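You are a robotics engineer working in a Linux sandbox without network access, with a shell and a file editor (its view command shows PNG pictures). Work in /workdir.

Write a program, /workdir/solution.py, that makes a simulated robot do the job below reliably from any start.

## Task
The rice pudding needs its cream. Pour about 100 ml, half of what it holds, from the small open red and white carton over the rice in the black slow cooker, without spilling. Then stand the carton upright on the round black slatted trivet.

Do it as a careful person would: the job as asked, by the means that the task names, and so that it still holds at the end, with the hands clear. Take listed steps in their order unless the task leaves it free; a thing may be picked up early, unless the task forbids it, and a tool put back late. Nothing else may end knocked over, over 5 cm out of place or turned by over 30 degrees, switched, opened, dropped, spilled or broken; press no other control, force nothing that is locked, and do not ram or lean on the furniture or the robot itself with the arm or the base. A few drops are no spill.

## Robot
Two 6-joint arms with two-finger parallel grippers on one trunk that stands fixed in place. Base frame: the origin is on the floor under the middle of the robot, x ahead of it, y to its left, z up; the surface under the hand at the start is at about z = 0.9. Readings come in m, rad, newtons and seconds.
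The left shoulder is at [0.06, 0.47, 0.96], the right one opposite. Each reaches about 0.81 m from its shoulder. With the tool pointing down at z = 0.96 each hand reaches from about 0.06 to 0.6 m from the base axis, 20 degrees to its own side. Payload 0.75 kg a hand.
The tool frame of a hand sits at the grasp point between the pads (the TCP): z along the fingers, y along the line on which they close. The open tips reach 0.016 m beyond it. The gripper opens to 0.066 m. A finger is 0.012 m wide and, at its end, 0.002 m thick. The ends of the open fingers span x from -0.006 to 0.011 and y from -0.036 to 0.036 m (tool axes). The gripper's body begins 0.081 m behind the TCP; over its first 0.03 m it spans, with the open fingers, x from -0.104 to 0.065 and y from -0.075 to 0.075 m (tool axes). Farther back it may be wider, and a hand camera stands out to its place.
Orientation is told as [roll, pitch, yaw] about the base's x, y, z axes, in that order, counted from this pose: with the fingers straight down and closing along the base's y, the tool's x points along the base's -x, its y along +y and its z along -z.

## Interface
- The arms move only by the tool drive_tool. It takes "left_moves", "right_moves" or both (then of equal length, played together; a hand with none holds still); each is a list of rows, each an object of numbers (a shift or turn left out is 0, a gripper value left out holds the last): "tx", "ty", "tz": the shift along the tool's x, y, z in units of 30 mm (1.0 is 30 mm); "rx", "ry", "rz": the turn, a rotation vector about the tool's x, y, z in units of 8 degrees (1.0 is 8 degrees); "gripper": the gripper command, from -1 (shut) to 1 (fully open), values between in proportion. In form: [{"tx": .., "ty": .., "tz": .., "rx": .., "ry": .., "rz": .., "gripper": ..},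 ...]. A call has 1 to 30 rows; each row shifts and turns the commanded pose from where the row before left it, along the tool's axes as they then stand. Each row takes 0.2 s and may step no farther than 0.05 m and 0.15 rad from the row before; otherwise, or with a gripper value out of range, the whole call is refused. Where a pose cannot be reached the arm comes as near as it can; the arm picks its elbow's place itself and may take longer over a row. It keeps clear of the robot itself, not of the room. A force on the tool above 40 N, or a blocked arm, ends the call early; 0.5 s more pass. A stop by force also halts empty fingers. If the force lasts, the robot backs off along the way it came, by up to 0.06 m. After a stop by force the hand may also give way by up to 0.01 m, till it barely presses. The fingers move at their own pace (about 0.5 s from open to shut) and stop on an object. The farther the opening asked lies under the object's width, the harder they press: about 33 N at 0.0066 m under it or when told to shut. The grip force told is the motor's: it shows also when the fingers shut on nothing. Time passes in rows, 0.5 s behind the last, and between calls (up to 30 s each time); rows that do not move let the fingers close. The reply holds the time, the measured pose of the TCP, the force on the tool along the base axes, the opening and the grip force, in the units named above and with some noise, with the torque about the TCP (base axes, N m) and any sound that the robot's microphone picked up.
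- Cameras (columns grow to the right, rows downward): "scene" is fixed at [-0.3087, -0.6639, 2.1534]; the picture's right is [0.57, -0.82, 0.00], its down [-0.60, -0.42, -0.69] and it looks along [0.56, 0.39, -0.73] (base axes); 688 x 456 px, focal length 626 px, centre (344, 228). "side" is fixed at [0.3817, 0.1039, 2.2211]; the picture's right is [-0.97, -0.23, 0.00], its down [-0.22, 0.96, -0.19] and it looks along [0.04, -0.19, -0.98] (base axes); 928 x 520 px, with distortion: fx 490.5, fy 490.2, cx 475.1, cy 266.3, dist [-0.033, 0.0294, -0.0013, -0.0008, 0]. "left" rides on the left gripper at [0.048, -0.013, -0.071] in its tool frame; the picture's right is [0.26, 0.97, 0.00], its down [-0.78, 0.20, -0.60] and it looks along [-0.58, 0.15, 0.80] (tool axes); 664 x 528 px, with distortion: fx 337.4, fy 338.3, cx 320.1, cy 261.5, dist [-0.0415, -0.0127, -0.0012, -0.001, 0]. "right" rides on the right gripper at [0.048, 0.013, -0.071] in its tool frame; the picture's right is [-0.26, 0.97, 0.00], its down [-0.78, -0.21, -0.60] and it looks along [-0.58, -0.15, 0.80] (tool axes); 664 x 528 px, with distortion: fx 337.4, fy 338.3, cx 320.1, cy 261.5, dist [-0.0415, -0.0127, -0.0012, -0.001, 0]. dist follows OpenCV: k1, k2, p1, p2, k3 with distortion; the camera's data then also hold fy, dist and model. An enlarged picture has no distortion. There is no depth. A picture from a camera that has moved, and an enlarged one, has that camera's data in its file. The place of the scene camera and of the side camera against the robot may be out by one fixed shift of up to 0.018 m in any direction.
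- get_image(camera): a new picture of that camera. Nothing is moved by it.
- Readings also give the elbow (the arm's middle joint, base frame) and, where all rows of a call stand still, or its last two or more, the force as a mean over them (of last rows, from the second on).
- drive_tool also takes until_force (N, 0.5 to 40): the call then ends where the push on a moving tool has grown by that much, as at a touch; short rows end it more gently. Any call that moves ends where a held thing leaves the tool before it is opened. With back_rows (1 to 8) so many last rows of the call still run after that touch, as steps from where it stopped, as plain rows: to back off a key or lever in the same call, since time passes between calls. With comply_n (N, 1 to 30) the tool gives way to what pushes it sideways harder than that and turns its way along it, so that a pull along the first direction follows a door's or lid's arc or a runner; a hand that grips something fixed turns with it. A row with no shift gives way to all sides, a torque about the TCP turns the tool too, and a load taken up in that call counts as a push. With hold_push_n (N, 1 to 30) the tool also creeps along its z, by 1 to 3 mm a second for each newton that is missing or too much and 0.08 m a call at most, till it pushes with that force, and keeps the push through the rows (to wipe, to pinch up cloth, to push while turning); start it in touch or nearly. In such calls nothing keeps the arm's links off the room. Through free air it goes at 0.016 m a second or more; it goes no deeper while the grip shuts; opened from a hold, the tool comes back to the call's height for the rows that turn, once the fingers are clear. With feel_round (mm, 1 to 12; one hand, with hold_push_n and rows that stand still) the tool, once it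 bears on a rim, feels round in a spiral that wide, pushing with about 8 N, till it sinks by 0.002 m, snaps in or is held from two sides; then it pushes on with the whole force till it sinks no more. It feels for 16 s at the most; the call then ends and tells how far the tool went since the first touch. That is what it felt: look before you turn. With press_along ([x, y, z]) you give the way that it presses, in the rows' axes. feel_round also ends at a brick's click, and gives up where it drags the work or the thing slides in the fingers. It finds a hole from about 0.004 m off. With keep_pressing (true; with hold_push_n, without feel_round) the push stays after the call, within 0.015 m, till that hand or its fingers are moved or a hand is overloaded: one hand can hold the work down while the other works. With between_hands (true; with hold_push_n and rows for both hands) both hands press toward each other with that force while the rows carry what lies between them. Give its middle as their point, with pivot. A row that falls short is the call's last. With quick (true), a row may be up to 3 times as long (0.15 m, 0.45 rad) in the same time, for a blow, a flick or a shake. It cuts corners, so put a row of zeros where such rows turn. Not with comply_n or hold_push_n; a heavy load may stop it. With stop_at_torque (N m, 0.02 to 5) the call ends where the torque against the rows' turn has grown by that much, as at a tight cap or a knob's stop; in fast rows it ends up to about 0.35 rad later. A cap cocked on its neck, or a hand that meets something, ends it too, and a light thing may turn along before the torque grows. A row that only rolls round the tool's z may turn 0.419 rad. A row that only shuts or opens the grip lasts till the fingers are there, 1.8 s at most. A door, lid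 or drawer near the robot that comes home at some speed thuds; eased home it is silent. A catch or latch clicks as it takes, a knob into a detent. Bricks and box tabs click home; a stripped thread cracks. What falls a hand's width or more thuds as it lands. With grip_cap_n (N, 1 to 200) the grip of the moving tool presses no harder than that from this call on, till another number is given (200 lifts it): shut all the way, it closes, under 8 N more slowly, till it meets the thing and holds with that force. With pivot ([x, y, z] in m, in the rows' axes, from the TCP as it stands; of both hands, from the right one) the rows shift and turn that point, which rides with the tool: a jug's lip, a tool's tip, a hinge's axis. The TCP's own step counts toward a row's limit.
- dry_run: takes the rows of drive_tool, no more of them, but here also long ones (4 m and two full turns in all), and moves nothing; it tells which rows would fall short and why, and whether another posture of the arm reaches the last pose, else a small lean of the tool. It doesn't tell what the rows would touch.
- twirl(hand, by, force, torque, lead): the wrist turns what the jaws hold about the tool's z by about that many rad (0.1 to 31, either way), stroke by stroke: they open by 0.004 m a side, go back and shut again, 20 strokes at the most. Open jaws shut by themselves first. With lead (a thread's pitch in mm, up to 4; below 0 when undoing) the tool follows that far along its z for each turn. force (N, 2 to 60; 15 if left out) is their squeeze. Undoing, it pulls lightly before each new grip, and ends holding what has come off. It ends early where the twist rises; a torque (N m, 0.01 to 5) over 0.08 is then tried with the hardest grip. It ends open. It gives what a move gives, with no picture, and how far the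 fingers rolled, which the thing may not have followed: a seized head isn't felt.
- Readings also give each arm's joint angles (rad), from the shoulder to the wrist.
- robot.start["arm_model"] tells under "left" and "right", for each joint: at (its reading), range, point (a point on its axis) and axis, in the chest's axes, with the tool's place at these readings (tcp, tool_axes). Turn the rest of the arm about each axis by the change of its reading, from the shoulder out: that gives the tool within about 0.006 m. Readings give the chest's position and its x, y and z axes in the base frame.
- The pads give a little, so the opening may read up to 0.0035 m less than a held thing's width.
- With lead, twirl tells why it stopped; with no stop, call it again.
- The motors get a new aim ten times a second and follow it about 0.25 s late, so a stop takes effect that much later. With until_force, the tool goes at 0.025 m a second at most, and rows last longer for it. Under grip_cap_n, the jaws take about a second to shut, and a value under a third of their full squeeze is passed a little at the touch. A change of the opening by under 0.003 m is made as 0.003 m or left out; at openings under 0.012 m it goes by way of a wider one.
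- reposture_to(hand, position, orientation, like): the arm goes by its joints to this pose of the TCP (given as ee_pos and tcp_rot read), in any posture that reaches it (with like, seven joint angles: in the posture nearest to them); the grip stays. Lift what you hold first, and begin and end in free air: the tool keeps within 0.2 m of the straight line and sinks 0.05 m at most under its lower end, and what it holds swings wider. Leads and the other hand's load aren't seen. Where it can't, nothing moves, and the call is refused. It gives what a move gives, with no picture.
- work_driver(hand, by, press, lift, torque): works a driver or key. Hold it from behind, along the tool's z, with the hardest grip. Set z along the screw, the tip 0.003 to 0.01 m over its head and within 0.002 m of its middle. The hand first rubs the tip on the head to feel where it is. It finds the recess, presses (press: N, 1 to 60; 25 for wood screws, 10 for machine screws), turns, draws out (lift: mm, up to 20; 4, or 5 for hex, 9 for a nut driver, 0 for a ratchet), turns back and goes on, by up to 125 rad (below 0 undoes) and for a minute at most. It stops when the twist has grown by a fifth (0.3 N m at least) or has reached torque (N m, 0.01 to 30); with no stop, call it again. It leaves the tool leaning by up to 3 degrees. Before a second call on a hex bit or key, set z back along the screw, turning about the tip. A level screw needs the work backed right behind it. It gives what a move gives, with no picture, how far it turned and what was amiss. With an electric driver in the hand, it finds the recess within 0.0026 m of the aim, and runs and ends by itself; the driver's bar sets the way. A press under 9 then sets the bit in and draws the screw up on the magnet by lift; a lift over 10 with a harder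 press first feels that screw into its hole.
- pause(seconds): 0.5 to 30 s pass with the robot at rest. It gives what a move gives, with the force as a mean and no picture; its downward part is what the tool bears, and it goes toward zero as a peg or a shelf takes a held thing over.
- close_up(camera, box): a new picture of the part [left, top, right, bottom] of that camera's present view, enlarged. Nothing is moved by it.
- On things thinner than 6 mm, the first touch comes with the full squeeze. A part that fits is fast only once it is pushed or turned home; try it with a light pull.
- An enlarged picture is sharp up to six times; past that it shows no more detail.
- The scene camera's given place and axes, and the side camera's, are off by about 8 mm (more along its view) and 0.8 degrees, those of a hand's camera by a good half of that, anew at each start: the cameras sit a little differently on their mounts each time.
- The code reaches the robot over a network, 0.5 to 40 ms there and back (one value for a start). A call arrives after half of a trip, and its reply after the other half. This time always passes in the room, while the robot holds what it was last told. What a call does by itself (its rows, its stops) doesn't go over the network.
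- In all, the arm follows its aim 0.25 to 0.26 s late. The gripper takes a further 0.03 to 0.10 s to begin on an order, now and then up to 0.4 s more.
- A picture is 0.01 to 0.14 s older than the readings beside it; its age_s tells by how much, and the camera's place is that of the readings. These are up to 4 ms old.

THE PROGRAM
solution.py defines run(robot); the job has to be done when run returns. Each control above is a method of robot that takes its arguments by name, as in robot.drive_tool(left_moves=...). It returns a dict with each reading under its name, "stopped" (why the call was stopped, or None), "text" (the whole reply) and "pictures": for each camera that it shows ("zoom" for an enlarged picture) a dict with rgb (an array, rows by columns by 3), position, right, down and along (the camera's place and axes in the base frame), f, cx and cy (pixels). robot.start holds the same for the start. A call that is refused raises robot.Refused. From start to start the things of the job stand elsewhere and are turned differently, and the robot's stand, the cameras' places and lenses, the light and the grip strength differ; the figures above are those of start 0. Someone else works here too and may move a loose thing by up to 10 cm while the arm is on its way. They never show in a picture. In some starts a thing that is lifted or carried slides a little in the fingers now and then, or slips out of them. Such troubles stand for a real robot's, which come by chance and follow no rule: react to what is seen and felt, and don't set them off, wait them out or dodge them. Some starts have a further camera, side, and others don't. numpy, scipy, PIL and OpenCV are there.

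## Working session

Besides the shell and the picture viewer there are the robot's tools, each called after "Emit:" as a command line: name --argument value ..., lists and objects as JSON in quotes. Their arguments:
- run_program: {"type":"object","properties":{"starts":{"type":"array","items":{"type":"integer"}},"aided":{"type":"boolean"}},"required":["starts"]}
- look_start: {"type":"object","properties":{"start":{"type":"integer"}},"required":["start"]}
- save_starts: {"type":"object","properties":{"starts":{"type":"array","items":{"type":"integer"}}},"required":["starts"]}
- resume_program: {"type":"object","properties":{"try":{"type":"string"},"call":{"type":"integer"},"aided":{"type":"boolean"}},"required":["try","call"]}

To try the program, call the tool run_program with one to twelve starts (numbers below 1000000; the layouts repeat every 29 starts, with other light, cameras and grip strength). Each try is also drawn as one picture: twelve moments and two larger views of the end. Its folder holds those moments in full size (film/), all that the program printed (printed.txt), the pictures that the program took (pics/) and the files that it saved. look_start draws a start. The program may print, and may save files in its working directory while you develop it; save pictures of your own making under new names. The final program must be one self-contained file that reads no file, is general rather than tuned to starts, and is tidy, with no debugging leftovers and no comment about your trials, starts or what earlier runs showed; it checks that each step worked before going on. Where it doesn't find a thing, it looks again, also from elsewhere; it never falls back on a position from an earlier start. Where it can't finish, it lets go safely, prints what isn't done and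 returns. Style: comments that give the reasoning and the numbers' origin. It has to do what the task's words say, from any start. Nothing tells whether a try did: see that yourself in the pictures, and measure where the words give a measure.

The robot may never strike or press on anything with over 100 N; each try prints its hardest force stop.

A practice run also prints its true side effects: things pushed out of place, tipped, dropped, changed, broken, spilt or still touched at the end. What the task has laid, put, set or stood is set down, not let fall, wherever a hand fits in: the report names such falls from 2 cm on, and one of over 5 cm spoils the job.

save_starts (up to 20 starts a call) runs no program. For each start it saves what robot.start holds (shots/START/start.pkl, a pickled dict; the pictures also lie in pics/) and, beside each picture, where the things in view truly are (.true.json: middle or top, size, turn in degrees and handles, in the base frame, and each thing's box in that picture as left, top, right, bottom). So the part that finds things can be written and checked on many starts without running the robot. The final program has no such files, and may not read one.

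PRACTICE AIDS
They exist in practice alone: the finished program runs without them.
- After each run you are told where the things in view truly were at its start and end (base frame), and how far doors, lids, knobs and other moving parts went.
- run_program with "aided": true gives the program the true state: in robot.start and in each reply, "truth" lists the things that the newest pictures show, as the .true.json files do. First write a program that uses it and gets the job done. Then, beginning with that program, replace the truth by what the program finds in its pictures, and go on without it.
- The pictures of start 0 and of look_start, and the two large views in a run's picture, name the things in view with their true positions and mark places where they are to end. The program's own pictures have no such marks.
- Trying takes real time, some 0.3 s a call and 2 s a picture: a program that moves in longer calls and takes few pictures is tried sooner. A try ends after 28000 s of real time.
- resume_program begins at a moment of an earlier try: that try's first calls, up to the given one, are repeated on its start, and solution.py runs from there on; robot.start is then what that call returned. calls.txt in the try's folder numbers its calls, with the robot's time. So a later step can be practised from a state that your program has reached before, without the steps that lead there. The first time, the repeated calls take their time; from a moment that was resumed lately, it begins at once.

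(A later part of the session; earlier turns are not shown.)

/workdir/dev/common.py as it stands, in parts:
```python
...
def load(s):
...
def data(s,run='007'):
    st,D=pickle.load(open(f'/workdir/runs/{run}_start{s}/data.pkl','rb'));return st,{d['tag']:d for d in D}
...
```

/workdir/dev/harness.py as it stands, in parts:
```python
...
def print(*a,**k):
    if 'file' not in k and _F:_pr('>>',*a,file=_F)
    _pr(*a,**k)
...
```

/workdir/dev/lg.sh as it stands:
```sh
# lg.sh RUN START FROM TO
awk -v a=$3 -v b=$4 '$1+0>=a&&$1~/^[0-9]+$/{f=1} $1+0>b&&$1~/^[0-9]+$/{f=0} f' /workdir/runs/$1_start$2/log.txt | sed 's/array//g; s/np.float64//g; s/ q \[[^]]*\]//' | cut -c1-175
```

Emit:
run_program --starts '[1007,1015,1016,1018]' --aided true

```text
start 1007: the program ran to its end; ended at 222 s after 145 calls; force stops 0; side effects: none; picture: runs/021_start1007/film.png
truly, at the start (base frame, m): heavy cream carton middle [0.39, -0.05, 0.966], turned -90.0 degrees; stoneware crock middle [0.75, -0.35, 1.008], turned -90.0 degrees; trivet middle [0.35, 0.245, 0.909], turned 71.0 degrees; lid middle [0.33, -0.25, 0.905], turned -90.0 degrees; stoneware jug middle [0.62, -0.556, 0.993], turned 94.0 degrees; measuring cup middle [0.62, 0.54, 0.926], turned -15.0 degrees; slow cooker dial middle [0.603, -0.35, 0.943], turned to 0.0 degrees (shut 0.0, open 180.0); spoon middle [0.61, 0.42, 0.909], turned 10.0 degrees; top drawer middle [0.495, 0.475, 0.778], slid to 0.0 (shut 0.0, open 0.465); cinnamon sugar jar middle [0.594, -0.23, 0.981], turned -90.0 degrees
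truly, at the end (base frame, m): heavy cream carton middle [0.349, 0.233, 0.984], turned -124.0 degrees; stoneware crock middle [0.75, -0.35, 1.008], turned -90.0 degrees; trivet middle [0.35, 0.245, 0.909], turned 71.0 degrees; mesh strainer middle [0.57, 0.059, 1.018], turned -38.0 degrees; salt shaker middle [0.566, -0.094, 0.935], turned -90.0 degrees; cinnamon sugar jar middle [0.594, -0.23, 0.981], turned -90.0 degrees; lid middle [0.33, -0.25, 0.905], turned -90.0 degrees; mixing bowl middle [0.611, 0.026, 0.974], turned -90.0 degrees; wooden spoon middle [0.703, -0.29, 1.042], turned -5.0 degrees; slow cooker dial middle [0.603, -0.35, 0.943], turned to 0.0 degrees (shut 0.0, open 180.0); cork stopper middle [0.747, -0.061, 0.974], turned -60.0 degrees
truly, parts that move: slow cooker dial turns from 0 (shut) to 180 (open) degrees: 0 at the start, 0 to 0 on the way, 0 at the end; top drawer slides from 0 (shut) to 465 (open) mm: 0 at the start, 0 to 0 on the way, 0 at the end; clear jar wire bail turns from 0 (shut) to 104 (open) degrees: 104 at the start, 104 to 104 on the way, 104 at the end; gingerbread paper tag turns from 0 (shut) to 110 (open) degrees: -0 at the start, -0 to -0 on the way, -0 at the end
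BEFORE 0.095 1 [ 0.009 -0.099  0.105] 0.054
LOOSE 0.095 1 [ 0.011 -0.103  0.076] 0.059
SHUT 0.095 6 [ 0.011 -0.096  0.077] 0.0542
AFTER 0.095 6 [ 0.011 -0.011  0.078] 0.0542
Done.

start 1015: the program ran to its end; ended at 241 s after 163 calls; force stops 0; side effects: cream carton tipped; spilled 6 ml or g; something was spilt; picture: runs/021_start1015/film.png
truly, at the start (base frame, m): heavy cream carton middle [0.39, -0.05, 0.966], turned -90.0 degrees; stoneware crock middle [0.75, -0.35, 1.008], turned -90.0 degrees; trivet middle [0.356, 0.221, 0.909], turned 5.0 degrees; lid middle [0.33, -0.25, 0.905], turned -90.0 degrees; stoneware jug middle [0.62, -0.556, 0.993], turned 94.0 degrees; measuring cup middle [0.62, 0.54, 0.926], turned -15.0 degrees; slow cooker dial middle [0.603, -0.35, 0.943], turned to 0.0 degrees (shut 0.0, open 180.0); cinnamon sugar jar middle [0.594, -0.23, 0.981], turned -90.0 degrees; spoon middle [0.61, 0.42, 0.909], turned 10.0 degrees; top drawer middle [0.495, 0.475, 0.778], slid to 0.0 (shut 0.0, open 0.465)
truly, at the end (base frame, m): heavy cream carton middle [0.277, 0.072, 0.928], turned -62.0 degrees; stoneware crock middle [0.75, -0.35, 1.008], turned -90.0 degrees; trivet middle [0.356, 0.221, 0.909], turned 5.0 degrees; lid middle [0.33, -0.25, 0.905], turned -90.0 degrees; mesh strainer middle [0.57, 0.059, 1.018], turned -38.0 degrees; cinnamon sugar jar middle [0.594, -0.23, 0.981], turned -90.0 degrees; salt shaker middle [0.566, -0.094, 0.935], turned -90.0 degrees; mixing bowl middle [0.611, 0.026, 0.974], turned -90.0 degrees; wooden spoon middle [0.703, -0.29, 1.042], turned -5.0 degrees; slow cooker dial middle [0.603, -0.35, 0.943], turned to 0.0 degrees (shut 0.0, open 180.0)
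truly, parts that move: slow cooker dial turns from 0 (shut) to 180 (open) degrees: 0 at the start, 0 to 0 on the way, 0 at the end; top drawer slides from 0 (shut) to 465 (open) mm: 0 at the start, 0 to 0 on the way, 0 at the end; clear jar wire bail turns from 0 (shut) to 104 (open) degrees: 104 at the start, 104 to 104 on the way, 104 at the end
BEFORE 0.103 2 [-0.002 -0.109  0.104] 0.0541
LOOSE 0.103 10 [-0.009 -0.116  0.072] 0.0591
SHUT 0.103 22 [-0.006 -0.108  0.074] 0.0124
While standing the carton on the trivet: the left arm stopped: stopped in row 6 (left hand): the held thing left the tool; the commanded pose is now the measured one.
While clearing the hands: the carton is not in the left hand.
While standing the carton on the trivet: the carton was not found standing within reach.
While standing the carton on the trivet: the carton was not found standing within reach.
Not done: standing the carton on the trivet.

start 1016: the program ran to its end; ended at 264 s after 164 calls; force stops 0; side effects: none; picture: runs/021_start1016/film.png
truly, at the start (base frame, m): heavy cream carton middle [0.39, 0.0, 0.966], turned -90.0 degrees; stoneware crock middle [0.75, -0.3, 1.008], turned -90.0 degrees; trivet middle [0.357, 0.274, 0.909], turned -115.0 degrees; stoneware jug middle [0.62, -0.506, 0.993], turned 94.0 degrees; lid middle [0.33, -0.2, 0.905], turned -90.0 degrees; measuring cup middle [0.62, 0.59, 0.926], turned -15.0 degrees; slow cooker dial middle [0.603, -0.3, 0.943], turned to 0.0 degrees (shut 0.0, open 180.0); spoon middle [0.61, 0.47, 0.909], turned 10.0 degrees; top drawer middle [0.495, 0.525, 0.778], slid to 0.0 (shut 0.0, open 0.465)
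truly, at the end (base frame, m): heavy cream carton middle [0.358, 0.266, 0.984], turned -91.0 degrees; stoneware crock middle [0.75, -0.3, 1.008], turned -90.0 degrees; trivet middle [0.357, 0.274, 0.909], turned -115.0 degrees; cinnamon sugar jar middle [0.594, -0.18, 0.981], turned -90.0 degrees; wooden spoon middle [0.703, -0.24, 1.042], turned -5.0 degrees; salt shaker middle [0.566, -0.044, 0.935], turned -90.0 degrees; mesh strainer middle [0.57, 0.109, 1.018], turned -38.0 degrees; lid middle [0.33, -0.2, 0.905], turned -90.0 degrees; slow cooker dial middle [0.603, -0.3, 0.943], turned to 0.0 degrees (shut 0.0, open 180.0); mixing bowl middle [0.611, 0.076, 0.974], turned -90.0 degrees; cork stopper middle [0.747, -0.011, 0.974], turned -60.0 degrees; slow cooker middle [0.749, -0.3, 0.983], turned -90.0 degrees; spice jar middle [0.747, -0.011, 0.937], turned -60.0 degrees
truly, parts that move: slow cooker dial turns from 0 (shut) to 180 (open) degrees: 0 at the start, 0 to 0 on the way, 0 at the end; top drawer slides from 0 (shut) to 465 (open) mm: 0 at the start, 0 to 0 on the way, 0 at the end; clear jar wire bail turns from 0 (shut) to 104 (open) degrees: 104 at the start, 104 to 104 on the way, 104 at the end
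BEFORE 0.111 1 [-0.002 -0.117  0.106] 0.054
LOOSE 0.111 0 [-0.001 -0.118  0.057] 0.059
SHUT 0.111 5 [-0.001 -0.113  0.059] 0.0183
While standing the carton on the trivet: the left arm stopped: stopped in row 6 (left hand): the held thing left the tool; the commanded pose is now the measured one.
While clearing the hands: the carton is not in the left hand.
Done.

start 1018: the program ran to its end; ended at 259 s after 165 calls; force stops 0; side effects: trivet was pushed out of place; picture: runs/021_start1018/film.png
truly, at the start (base frame, m): heavy cream carton middle [0.39, -0.05, 0.966], turned -90.0 degrees; stoneware crock middle [0.75, -0.35, 1.008], turned -90.0 degrees; trivet middle [0.363, 0.175, 0.909], turned 0.0 degrees; lid middle [0.33, -0.25, 0.905], turned -90.0 degrees; stoneware jug middle [0.62, -0.556, 0.993], turned 94.0 degrees; measuring cup middle [0.62, 0.54, 0.926], turned -15.0 degrees; slow cooker dial middle [0.603, -0.35, 0.943], turned to 0.0 degrees (shut 0.0, open 180.0); spoon middle [0.61, 0.42, 0.909], turned 10.0 degrees; top drawer middle [0.495, 0.475, 0.778], slid to 0.0 (shut 0.0, open 0.465); cinnamon sugar jar middle [0.594, -0.23, 0.981], turned -90.0 degrees
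truly, at the end (base frame, m): heavy cream carton middle [0.357, 0.23, 0.984], turned -90.0 degrees; stoneware crock middle [0.75, -0.35, 1.008], turned -90.0 degrees; trivet middle [0.361, 0.236, 0.909], turned 1.0 degrees; mesh strainer middle [0.57, 0.059, 1.018], turned -38.0 degrees; cinnamon sugar jar middle [0.594, -0.23, 0.981], turned -90.0 degrees; salt shaker middle [0.566, -0.094, 0.935], turned -90.0 degrees; mixing bowl middle [0.611, 0.026, 0.974], turned -90.0 degrees; wooden spoon middle [0.703, -0.29, 1.042], turned -5.0 degrees; lid middle [0.33, -0.25, 0.905], turned -90.0 degrees; slow cooker dial middle [0.603, -0.35, 0.943], turned to 0.0 degrees (shut 0.0, open 180.0); cork stopper middle [0.747, -0.061, 0.974], turned -60.0 degrees; spice jar middle [0.747, -0.061, 0.937], turned -60.0 degrees
truly, parts that move: slow cooker dial turns from 0 (shut) to 180 (open) degrees: 0 at the start, 0 to 0 on the way, 0 at the end; top drawer slides from 0 (shut) to 465 (open) mm: 0 at the start, 0 to 0 on the way, 0 at the end; clear jar wire bail turns from 0 (shut) to 104 (open) degrees: 104 at the start, 104 to 104 on the way, 104 at the end
BEFORE 0.119 2 [ 0.    -0.126  0.108] 0.054
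LOOSE 0.119 0 [ 0.001 -0.128  0.057] 0.0592
SHUT 0.119 3 [ 0.001 -0.118  0.059] 0.0188
AFTER 0.119 25 [ 0.003 -0.095  0.064] 0.02
While standing the carton on the trivet: the carton is not in the left hand.
Done.
```

```bash
cd /workdir/dev; f=../runs/021_start1007/log.txt; n=$(grep -n "AFTER" $f | head -1 | cut -d: -f1); sed -n "$((n-1)),$((n+22))p" $f | sed 's/  */ /g; s/np.float64//g' | sed -E 's/ q \[[^]]*\]//; s/ off .*//; s/ handle.*//' | cut -c1-150; python3 - <<'E'
import pickle
st,L=pickle.load(open('../runs/021_start1007/data.pkl','rb'))
print([(e[1],t.get('turn',t.get('turned',t.get('yaw_deg',list(t)))),t['tilt']) for e in L if e[0]=='call' and e[1]>124 for t in e[4].get('truth') or [] if 'carton' in t['name']])
E
```

```text
127 t 200.7 l n 7 goal [0.363 0.248 1.032] err [-1. -2. 1.] [-0.3 0.1 -0.3] F 14 w 0.0542 16.9
>> AFTER 0.095 6 [ 0.011 -0.011 0.078] 0.0542
129 hold q0.59 tcp [ -0.6 0.1 115. ] pitch 19.3 side 0.9 tilt 2.5 foot [0.357 0.246 0.919] ('TRUE', 6, array([-1., 12., -2.]))
 find_trivet 0.33 x 0.58 [0.372 0.222 0.918]
130 watch q0.56 [0.379 0.216 0.919] to trivet [-7. 6.] True
 place_on [0.382 0.222 0.918]
131 t 205.7 l n 3 goal [0.36 0.252 1.055] err [1. 0. 1.] [ 0.1 -0.1 -0.1] F 11 w 0.0542 17.1
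132 hold q0.56 tcp [ -0.6 0.1 115. ] pitch 19.3 side 0.9 tilt 0.1 foot [0.361 0.252 0.941] ('TRUE', 6, array([-0., 13., -3.]))
 find_trivet 0.40 x 0.58 [0.372 0.223 0.918]
133 watch q0.55 [0.383 0.222 0.941] to trivet [-11. 1.] True
 place_on [0.382 0.223 0.918]
134 hold q0.54 tcp [ -0.6 0.1 115. ] pitch 19.3 side 0.9 tilt 0.1 foot [0.361 0.252 0.941] ('TRUE', 6, array([-1., 14., -5.]))
135 t 210.7 l n 3 goal [0.36 0.253 1.051] err [-1. 0. 3.] [-0.7 -0.6 0. ] F 5 w 0.0542 17.1
136 hold q0.55 tcp [ -0.6 0.1 115. ] pitch 19.3 side 0.9 tilt 0.9 foot [0.36 0.252 0.939] ('TRUE', 7, array([-1., 13., -2.]))
137 t 212.1 l n 3 goal [0.36 0.253 1.039] err [-0. -0. 1.] [0. 0.1 0. ] F 6 w 0.0542 16.9
138 hold q0.56 tcp [ -0.6 0.1 115. ] pitch 19.3 side 0.9 tilt 0.1 foot [0.359 0.253 0.925] ('TRUE', 6, array([-1., 13., -2.]))
139 t 213.8 l n 5 goal [0.36 0.253 1.029] err [ 1. -1. 3.] [ 0. -0.4 -0.4] F 9 w 0.0542 16.9
140 hold q0.52 tcp [ -0.6 0.1 115. ] pitch 19.3 side 0.9 tilt 0.4 foot [0.361 0.252 0.917] ('TRUE', 5, array([-0., 12., -3.]))
142 t 217.7 l n 8 goal [0.303 0.252 1.028] err [-1. 2. -2.] [ 0.5 -0.1 0.4] F 11 w 0.0661 0.1
143 t 219.8 l n 8 goal [0.201 0.252 1.178] err [-3. 1. -0.] [-0.2 -0.4 -0.1] F 11 w 0.0661 0.0
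144 sight q0.63 (array([0.3468, 0.2381, 0.9189]), (146.4), (0.6))
 find_trivet 0.33 x 0.60 [0.372 0.222 0.918]
145 watch q0.64 [0.37 0.211 0.919] to trivet [ 2. 11.] True
>> Done.
[(125, ['name', 'centre', 'size', 'yaw', 'tilt', 'foot_top_z'], 6), (126, ['name', 'centre', 'size', 'yaw', 'tilt', 'foot_top_z'], 6), (127, ['name', 'centre', 'size', 'yaw', 'tilt', 'foot_top_z'], 6), (128, ['name', 'centre', 'size', 'yaw', 'tilt', 'foot_top_z'], 6), (129, ['name', 'centre', 'size', 'yaw', 'tilt', 'foot_top_z'], 6), (130, ['name', 'centre', 'size', 'yaw', 'tilt', 'foot_top_z'], 6), (131, ['name', 'centre', 'size', 'yaw', 'tilt', 'foot_top_z'], 6), (132, ['name', 'centre', 'size', 'yaw', 'tilt', 'foot_top_z'], 6), (133, ['name', 'centre', 'size', 'yaw', 'tilt', 'foot_top_z'], 6), (134, ['name', 'centre', 'size', 'yaw', 'tilt', 'foot_top_z'], 6), (135, ['name', 'centre', 'size', 'yaw', 'tilt', 'foot_top_z'], 7), (136, ['name', 'centre', 'size', 'yaw', 'tilt', 'foot_top_z'], 7), (137, ['name', 'centre', 'size', 'yaw', 'tilt', 'foot_top_z'], 6), (138, ['name', 'centre', 'size', 'yaw', 'tilt', 'foot_top_z'], 6), (139, ['name', 'centre', 'size', 'yaw', 'tilt', 'foot_top_z'], 5), (140, ['name', 'centre', 'size', 'yaw', 'tilt', 'foot_top_z'], 5), (141, ['name', 'centre', 'size', 'yaw', 'tilt', 'foot_top_z'], 3), (142, ['name', 'centre', 'size', 'yaw', 'tilt', 'foot_top_z'], 0), (143, ['name', 'centre', 'size', 'yaw', 'tilt', 'foot_top_z'], 0), (144, ['name', 'centre', 'size', 'yaw', 'tilt', 'foot_top_z'], 0), (145, ['name', 'centre', 'size', 'yaw', 'tilt', 'foot_top_z'], 0)]
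```

```bash
cd /workdir/dev && cat mk2.sh && sh mk2.sh final && wc -l /workdir/solution.py && grep -n -i -E "_ROB|harness|pickle|open\(|log\(|truth|start [0-9]|range\(12\)|range\(4\)" /workdir/solution.py; awk 'length>120' /workdir/solution.py | wc -l; python3 -m py_compile /workdir/solution.py && echo ok
```

```text
# usage: mk2.sh [extra.py ...]  -> solution.py with harness;  mk2.sh final -> clean
cd /workdir/dev
if [ "$1" = final ]; then cat parts/*.py > ../solution.py; else cat parts/*.py "$@" harness.py > ../solution.py; fi
1044 /workdir/solution.py
227:    for k in range(4):
358:    blue = np.log(rgb[..., 2] + 8)  # grey slats stand out best from brown wood in blue
688:    for _ in range(12):
829:    for _ in range(4):
1036:    for _ in range(12):  # the two steps, and ten more tries: a slippery carton may need many
1041:        elif not any(attempt(clear_hands, "clearing the hands", robot) for _ in range(4)):
0
ok
```

```bash
cd /workdir && sed -n 1,420p solution.py
```

```text
"""Pour half of the cream carton over the rice in the slow cooker, then stand it on the trivet.

Only the right arm reaches the cooker and only the left arm is sure to reach the trivet, so the
right hand pours and stands the carton on the counter between them, and the left hand takes it on.

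Lengths are in m and angles in degrees unless they are joint angles (rad). Poses are 4 x 4 matrices
in the base frame. The sizes of things and fingers were measured in the hand cameras' pictures.
"""
import itertools

import cv2
import numpy as np
from scipy.linalg import block_diag
from scipy.optimize import least_squares
from scipy.spatial.transform import Rotation

UP = np.array([0.0, 0.0, 1.0])
COUNTER = 0.9

# The carton's frame stands at the middle of its foot. Its walls bulge, and folded flaps on
# the two y faces make the flat top a little oblong. The spout is in the middle of the top.
BODY, BULGE, TOP, TOP_HALF = 0.0265, 0.002, 0.1205, np.array([0.0269, 0.0284, 0.0])
SPOUT_RADIUS, SPOUT_TOP = 0.0102, 0.133

RICE_RADIUS, RICE_LEVEL = 0.067, 0.945
TRIVET_RADIUS, TRIVET_RIM, TRIVET_TOP, SLAT_PITCH = 0.09, 0.0085, 0.918, 0.0205

# Straight edges of a finger in tool axes, y counted outward from its pad: the tip, the three
# long edges that leave it, and two sides of the window in its inner face.
FINGER_EDGES = np.array([
    [[0.0096, 0.0000, 0.0150], [-0.0005, 0.0000, 0.0151]],
    [[-0.0005, 0.0000, 0.0151], [-0.0232, 0.0062, -0.0491]],
    [[0.0090, -0.0009, 0.0193], [0.0190, 0.0221, -0.0320]],
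    [[0.0096, 0.0000, 0.0150], [0.0194, 0.0056, -0.0372]],
    [[0.0033, 0.0018, -0.0034], [-0.0145, 0.0068, -0.0523]],
    [[0.0033, 0.0018, -0.0034], [0.0106, 0.0059, -0.0415]]])


class Trouble(Exception):
    """A step did not work."""


# ---------------------------------------------------------------------------------- geometry

def turn(vector):
    return Rotation.from_rotvec(vector).as_matrix()


def turn_vector(matrix):
    return Rotation.from_matrix(matrix[:3, :3]).as_rotvec()


def unit(v):
    return v / np.linalg.norm(v, axis=-1, keepdims=True)


def frame(position=(0, 0, 0), axes=np.eye(3)):
    pose = np.eye(4)
    pose[:3, :3], pose[:3, 3] = axes, position
    return pose


def upright(position, yaw=0.0):
    return frame(position, turn(UP * np.radians(yaw)))


def heading(direction):
    return np.degrees(np.arctan2(direction[1], direction[0]))


def tilt(pose):
    return np.degrees(np.arccos(np.clip(pose[2, 2], -1, 1)))


def apart(a, b):
    """Horizontal distance."""
    return np.linalg.norm((np.asarray(a) - b)[..., :2], axis=-1)


def carried(pose, points):
    return points @ pose[:3, :3].T + pose[:3, 3]


def hand(position, azimuth, pitch, roll=0.0):
    """Tool pose with the camera on top: fingers toward azimuth, pitched down, rolled to the left."""
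    level = np.array([[0.0, 0, 1], [0, -1, 0], [1, 0, 0]])
    return frame(position, Rotation.from_euler("ZYX", [azimuth, pitch, -roll], degrees=True).as_matrix() @ level)


def grid(*axes):
    return np.stack(np.meshgrid(*axes, indexing="ij"), -1).reshape(-1, len(axes))


def ring(radius, z, n):
    """Points and tangents of a level circle."""
    a = np.arange(n) * 2 * np.pi / n
    return np.c_[radius * np.cos(a), radius * np.sin(a), np.full(n, z)], np.c_[-np.sin(a), np.cos(a), np.zeros(n)]


def segment(a, b, n):
    """Points and tangents of a straight edge, short of its corners."""
    return a + np.outer(np.linspace(0.1, 0.9, n), b - a), np.tile(unit(b - a), (n, 1))


def joined(edges):
    return [np.vstack(part) for part in zip(*edges)]


# ------------------------------------------------------------------------------------ vision

class View:
    """A picture and its camera, whose given pose is put right by `correction`."""

    def __init__(self, picture, correction=np.eye(4)):
        self.rgb = picture["rgb"].astype(np.float32)
        self.eye = carried(correction, np.array(picture["position"]))
        self.axes = correction[:3, :3] @ np.c_[picture["right"], picture["down"], picture["along"]]
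        self.focal = np.array([picture["f"], picture.get("fy", picture["f"])])
        self.centre = np.array([picture["cx"], picture["cy"]])
        self.dist = picture.get("dist", np.zeros(5))
        self.blur = self.slopes = None  # kept from one call of steps to the next

    def project(self, points):
        d = (points - self.eye) @ self.axes
        z = np.maximum(d[..., 2], 1e-3)
        x, y = d[..., 0] / z, d[..., 1] / z
        k1, k2, p1, p2, _ = self.dist
        r2 = np.minimum(x * x + y * y, 2.0)  # the lens formula folds back far outside the picture
        k = 1 + k1 * r2 + k2 * r2 * r2
        return self.centre + self.focal * np.stack([x * k + 2 * p1 * x * y + p2 * (r2 + 2 * x * x),
                                                    y * k + 2 * p2 * x * y + p1 * (r2 + 2 * y * y)], -1)

    def sees(self, points):
        uv = self.project(points)
        return (uv > 0).all(-1) & (uv < self.rgb.shape[1::-1]).all(-1)

    def pixels_per_m(self, point):
        return self.focal[0] / max((point - self.eye) @ self.axes[:, 2], 0.02)

    def sample(self, image, points):
        """Values of `image` at an array of points (n, m, 3); 0 outside the picture."""
        uv = np.clip(self.project(points), -1e4, 1e4).astype(np.float32)
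        return cv2.remap(image, uv, None, cv2.INTER_LINEAR)

    def steps(self, points, tangents, blur):
        """The step of each colour across edges, toward the right of their tangents.

        The square root of the brightness lets edges in shadow count, too. blur is in pixels.
        """
        blur = round(max(blur, 1.0), 1)
        if blur != self.blur:
            soft = cv2.GaussianBlur(np.sqrt(self.rgb / 255), (0, 0), blur)
            self.blur, self.slopes = blur, [cv2.Sobel(soft, -1, *d) * (blur * 2.5 / 8) for d in ((1, 0), (0, 1))]
        along = unit(self.project(points + 1e-4 * tangents) - self.project(points) + 1e-12)
        du, dv = (self.sample(slope, points) for slope in self.slopes)
        return dv * along[..., :1] - du * along[..., 1:]

    def plan(self, around, reach, cell):
        """The picture laid on the level plane through `around`: points and their colours."""
        steps = np.arange(-reach, reach + 1e-6, cell)
        points = (around + grid(steps, steps, [0])).reshape(len(steps), len(steps), 3)
        return points, self.sample(self.rgb, points)


def climb(score, x, spread, rounds=8, tries=300):
    """Maximise a score of many guesses at once, by drawing anew round the best eighth."""
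    rng = np.random.default_rng(0)
    root = np.diag(spread)
    for _ in range(rounds):
        guesses = x + rng.standard_normal((tries, len(x))) @ root.T
        best = guesses[np.argsort(score(guesses))[-tries // 8:]]
        scatter = (best - x).T @ (best - x) / len(best)
        x, root = best.mean(0), np.linalg.cholesky(0.8 * scatter + 0.2 * root @ root.T)
    return x, score(x[None])[0]


def support(steps, half):
    """Mean support of edge points, 0 to 1. It saturates, so no one strong edge can pull a fit."""
    steps = np.maximum(steps, 0)
    return (steps / (steps + half)).mean(-1)


def disc_mean(image, inner, outer):
    n = int(np.ceil(outer))
    r = np.hypot(*np.mgrid[-n:n + 1, -n:n + 1])
    kernel = ((r >= inner) & (r <= outer)).astype(np.float32)
    return cv2.filter2D(image.astype(np.float32), -1, kernel / kernel.sum(), borderType=cv2.BORDER_CONSTANT)


def best_of(points, scores):
    i = np.unravel_index(scores.argmax(), scores.shape)
    return points[i], scores[i]


def sift(score, guesses):
    """The best of very many guesses, and its score. A thousand at a time spares the memory."""
    return best_of(guesses, np.concatenate([score(guesses[i:i + 1000]) for i in range(0, len(guesses), 1000)]))


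def fit_fingers(views, opening):
    """How far a hand camera sits off its given place, from views (tool frame) of the open fingers."""
    points, tangents = joined([segment(*(edge + [0, opening / 2, 0]) * [1, side, 1], 10)
                               for side in (1, -1) for edge in FINGER_EDGES])

    def score(shifts, blur):
        return np.mean([support(np.linalg.norm(view.steps(points - shifts[:, None], tangents, blur), axis=2), 0.03)
                        for view in views], 0)

    # The mount is off by about 4 mm each way; three times that is searched.
    shift, _ = sift(lambda s: score(s, 3.0), grid(*[np.arange(-0.012, 0.0121, 0.001)] * 3))
    return climb(lambda s: score(s, 1.2), shift, [0.001] * 3, rounds=5)[0]


def flange_edge(eye, n):
    """The half of the spout's flange that faces `eye` (the carton's frame); the spout hides the rest."""
    points, tangents = ring(0.016, TOP + 0.002, n)
    near = points[:, :2] @ eye[:2] > 0
    return points[near], tangents[near]


def carton_edges(eye):
    """The carton's edges as seen from `eye` (its frame): points, tangents, and how many of the
    first of them are outline, with the carton on their right."""
    z = np.linspace(0.008, 0.105, 14)
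    outline, walls = [], []
    inner = [ring(SPOUT_RADIUS, SPOUT_TOP, 14), flange_edge(eye, 20)]
    for k in range(4):
        out, along, _ = turn(UP * k * np.pi / 2).T
        left, middle, right = ((out + u * along) * TOP_HALF + UP * TOP for u in (1, 0, -1))
        if eye @ out < BODY:
            outline.append(segment(left, right, 10))
        else:
            outline.append(segment((out + along) * BODY, (out - along) * BODY, 10))
            inner.append(segment(left, right, 10))
            if k % 2:  # the flap: a triangle that hangs 25 mm down the wall
                inner += [segment(0.9 * end + 0.1 * middle, middle - 0.025 * UP, 5) for end in (left, right)]
        for u in np.linspace(-1, 1, 7):
            belly = BULGE * (1 - u * u) * np.sin(np.pi * z / TOP)
            walls.append((out + u * along) * BODY + np.outer(belly, out) + np.outer(z, UP))
    walls = np.array(walls)
    bearing = (walls - eye) @ np.cross(UP, eye) / ((eye - walls)[..., :2] @ eye[:2])
    for outermost, way in ((bearing.argmax(0), -UP), (bearing.argmin(0), UP)):
        outline.append((walls[outermost, np.arange(len(z))], np.tile(way, (len(z), 1))))
    return *joined(outline + inner), sum(len(points) for points, _ in outline)


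def fit_carton(view, guess, slack=0.012):
    """The carton's pose from its edges, and their support; slack is how far off the guess may be.
    Red and white are both bright in the red channel, so that channel gives the outline."""
    middle = UP * TOP * 0.7
    centre, axes = carried(guess, middle), guess[:3, :3]
    sight = unit(centre - view.eye)
    # Depth is less sure than the other two ways, and yaw (rad) less than lean.
    play = block_diag(slack * (np.eye(3) + np.outer(sight, sight)), np.diag([0.06, 0.06, 12 * slack]))
    x = np.zeros(6)

    def pose():
        turned = axes @ turn(x @ play[:, 3:])
        return frame(centre + x @ play[:, :3] - turned @ middle, turned)

    for blur, share in ((slack / 3, 1.0), (0.0015, 0.3), (0.0005, 0.1)):
        points, tangents, n = carton_edges(carried(np.linalg.inv(pose()), view.eye))

        def score(guesses):
            shifts, turns = np.hsplit(guesses @ play, 2)
            turned = (axes @ turn(turns)).transpose(0, 2, 1)
            steps = view.steps((centre + shifts)[:, None] + (points - middle) @ turned, tangents @ turned,
                               blur * view.pixels_per_m(centre))
            doubt = 0.003 * ((turns[:, :2] / 0.06) ** 2).sum(1)
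            return support(np.c_[steps[:, :n, 0], np.abs(steps[:, n:]).max(2)], 0.15) - doubt

        x, quality = climb(score, x, np.full(6, share))
    return pose(), quality


def best_fit(view, guesses):
    return max((fit_carton(view, guess) for guess in guesses), key=lambda fit: fit[1])


def follow_slide(view, tool, held):
    """The carton's pose in the tool frame, after any slide since it was `held`.

    Between the pads it can only shift along the tool's x and z and turn about its y. A slide hides
    its walls from the camera, so only the red top and the white spout are fitted.
    """
    eye = carried(np.linalg.inv(tool @ held), view.eye)
    corners = TOP_HALF * [[1, 1, 0], [1, -1, 0], [-1, -1, 0], [-1, 1, 0]] + UP * TOP
    round_red = joined([segment(a, b, 12) for a, b in zip(corners, np.roll(corners, -1, 0))] + [flange_edge(eye, 32)])
    points, tangents = joined([round_red, ring(SPOUT_RADIUS, SPOUT_TOP, 24)])
    middle, n = carried(held, UP * TOP), len(round_red[0])
    points, tangents = carried(held, points) - middle, tangents @ held[:3, :3].T

    def score(slides, blur):
        turned = (tool[:3, :3] @ turn(slides * [0, 1, 0])).transpose(0, 2, 1)
        steps = view.steps(carried(tool, middle + slides * [1, 0, 1])[:, None] + points @ turned, tangents @ turned,
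                           blur * view.pixels_per_m(carried(tool, middle)))
        return support(np.c_[steps[:, :n, 0] - steps[:, :n, 1], np.abs(steps[:, n:]).max(2)], 0.1)

    # As far as it can slide and still be held, and half as far back, as when it is pushed on the counter.
    slides = grid(np.arange(-0.045, 0.02, 0.003), np.arange(-0.3, 0.31, 0.1), np.arange(-0.02, 0.03, 0.003))
    slide, _ = sift(lambda s: score(s, 0.002), slides)
    for blur in (0.001, 0.0005):
        slide, quality = climb(lambda s: score(s, blur), slide, np.array([2, 80, 2]) * blur, rounds=5)
    # A true fit has 0.4 to 0.7, and a slide of 3 mm leaves the old pose under half of that.
    if quality < 0.35 or score(np.zeros((1, 3)), blur)[0] > 0.6 * quality:
        return held
    return frame(middle + slide * [1, 0, 1], turn(slide * [0, 1, 0])) @ frame(-middle) @ held


def carton_colours(view, feet):
    """For each foot, 0 to 1: would a carton there be red and white, with dark counter beside it?"""
    inside = np.vstack([grid([-0.015, 0.015], [-0.015, 0.015], np.linspace(0.005, TOP, 10)), ring(0.022, TOP, 16)[0]])
    r, g, b = np.moveaxis(view.sample(view.rgb, feet[:, None] + inside), -1, 0)
    red = (r > 70) & (r - g > 0.25 * r) & (r - g > 4 * (g - b))  # the last term shuts out wood
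    white = (r > 70) & (np.minimum(g, b) > 0.65 * r)
    offsets = grid([-0.052, 0.052], np.linspace(0, TOP, 6))
    beside = feet[:, None] + offsets[:, :1] * unit(np.cross(UP, feet - view.eye))[:, None] + offsets[:, 1:] * UP
    dark = view.sample(view.rgb, beside)[..., 0] < 0.6 * np.median(r, 1)[:, None]
    both = np.minimum(red.mean(1) / 0.15, 1) * np.minimum(white.mean(1) / 0.15, 1)
    return (red | white).mean(1) ** 2 * both * dark.mean(1)


def find_carton(view, around, reach):
    """The likeliest foot of the upright carton on the level of `around`, or None."""
    steps = np.arange(-reach, reach + 1e-6, 0.008)
    foot, score = sift(lambda feet: carton_colours(view, feet), around + grid(steps, steps, [0]))
    return foot if score > 0.5 else None


def like_rice(rgb):
    """Where a plan of 2 mm cells is bright and grainy."""
    light = np.sqrt(rgb.min(2) / 255)
    smooth = cv2.GaussianBlur(light, (0, 0), 2)
    return (smooth > 0.42) & (cv2.GaussianBlur(np.abs(light - smooth), (0, 0), 3) > 0.008)


def find_rice(view, around, reach):
    """The middle of the rice, or None: a bright, grainy disc in a ring of black."""
    cell = 0.002
    points, rgb = view.plan(np.r_[around[:2], RICE_LEVEL], reach + 0.13, cell)
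    black = view.sees(points) & (rgb.max(2) < 70) & (rgb[..., 0] - rgb[..., 2] < 12)
    place, score = best_of(points, disc_mean(like_rice(rgb), 0, RICE_RADIUS / cell)
                           * disc_mean(black, 0.075 / cell, 0.125 / cell))
    return place if score > 0.3 else None  # the rice gives 0.4 to 0.75


def rice_share(view, middle):
    """How much of the rice's disc round this middle shows rice."""
    points, rgb = view.plan(middle, RICE_RADIUS, 0.002)
    return like_rice(rgb)[apart(points, middle) < RICE_RADIUS].mean()


def find_trivet(view, around, reach, least=0.14):
    """The middle of the trivet's top, or None: a round rim, and in it stripes at the slats' pitch.
    Stripes times rim score about 0.35 where it is seen whole, and up to 0.1 on other things."""
    cell = 0.003
    points, rgb = view.plan(np.r_[around[:2], TRIVET_TOP], reach + TRIVET_RADIUS, cell)
    blue = np.log(rgb[..., 2] + 8)  # grey slats stand out best from brown wood in blue
    contrast = np.clip((blue - cv2.GaussianBlur(blue, (0, 0), 0.01 / cell)) / 0.15, -1, 1) * view.sees(points)
    power = np.zeros(blue.shape)
    for way in np.radians(np.arange(0, 180, 10)):
        phase = points[..., :2] @ [np.cos(way), np.sin(way)] * 2 * np.pi / SLAT_PITCH
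        wave = [cv2.GaussianBlur(contrast * f(phase), (0, 0), 0.016 / cell) for f in (np.cos, np.sin)]
        power = np.maximum(power, disc_mean(np.hypot(*wave) ** 2, 0, 0.08 / cell))
    place, stripes = best_of(points, np.sqrt(power))

    # The stripes give the middle only roughly where a part is hidden; the rim gives it exactly.
    outer, inner = ring(TRIVET_RADIUS, 0, 60), ring(TRIVET_RADIUS - TRIVET_RIM, 0, 60)
    rim, tangents = joined([(outer[0], -outer[1]), inner])
    x = np.zeros(2)
    for blur, spread in ((0.003, 0.015), (0.001, 0.002)):
        def score_rim(shifts):
            middles = place + np.c_[shifts, np.zeros(len(shifts))]
            return support(view.steps(middles[:, None] + rim, tangents, blur * view.pixels_per_m(place))[..., 2], 0.03)

        x, roundness = climb(score_rim, x, [spread] * 2)
    place = place + np.r_[x, 0]
    return place if stripes * roundness > least and view.sees(place + rim).all() else None


def find_handle(view, trivet, behind):
    """Points of light wood near the trivet at the height of the carton's top: the strainer's handle
    reaches out there, from further back than x = behind. The counter is of the same hue, but half as
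    bright, and the wooden floor and the carton's shaded wall lie nearer."""
    points, rgb = view.plan(np.r_[trivet[:2], TRIVET_TOP + SPOUT_TOP], 0.2, 0.002)
    r, g, b = np.moveaxis(rgb, -1, 0)
    wood = (r > 1.5 * np.median(r[view.sees(points)])) & (r - b > 0.2 * r) & (r - g < 3 * (g - b))
    _, patches = cv2.connectedComponents(cv2.morphologyEx(wood.astype(np.uint8), cv2.MORPH_OPEN, np.ones((5, 5))))
    rooted = patches[points[..., 0] > behind]
    return points[np.isin(patches, rooted[rooted > 0])]


def below_lip(view, carton):
    """Which 0.5 mm squares are light in a window some 0.02 m wide just under the lip of the tipped carton.
    The crock behind is black, and the carton's top, being red, is dark in green."""
    axis = carton[:3, 2]
    down = unit(axis * axis[2] - UP)
    lip = carried(carton, UP * SPOUT_TOP) + SPOUT_RADIUS * down
    out, drop = np.meshgrid(np.arange(-0.013, 0.009, 0.0005), np.arange(0.007, 0.027, 0.0005))
    light = view.sample(view.rgb, lip + out[..., None] * axis + drop[..., None] * down)[..., 1] > 90
    return cv2.morphologyEx(light.astype(np.uint8), cv2.MORPH_OPEN, np.ones((3, 3))) > 0  # drops thin glints


# -------------------------------------------------------------------------------------- arms

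class Arm:
    """One arm, worked in true poses.

    The joints read a few degrees wrong, which puts the hand 1 to 2 cm and several degrees off.
    `offsets` (true less read angle) are learnt from sightings of the carton, which is known to
    stand upright. `lead` is added to the command to make up for what the soft joints lag.
    """

    JOINTS = [0, 1, 3, 4, 5, 6]  # of the seven that are listed, the third is fixed
    # Measured as command less reading (rad): each joint trails by SAG, and by FRICTION the way it turns.
    SAG = np.array([0.0, -0.009, -0.003, 0.006, 0.0, -0.003])
    FRICTION = np.array([0.0, 0.011, 0.007, 0.003, 0.003, 0.003])

    def __init__(self, robot, side):
        self.robot, self.side, self.reading = robot, side, robot.start
```

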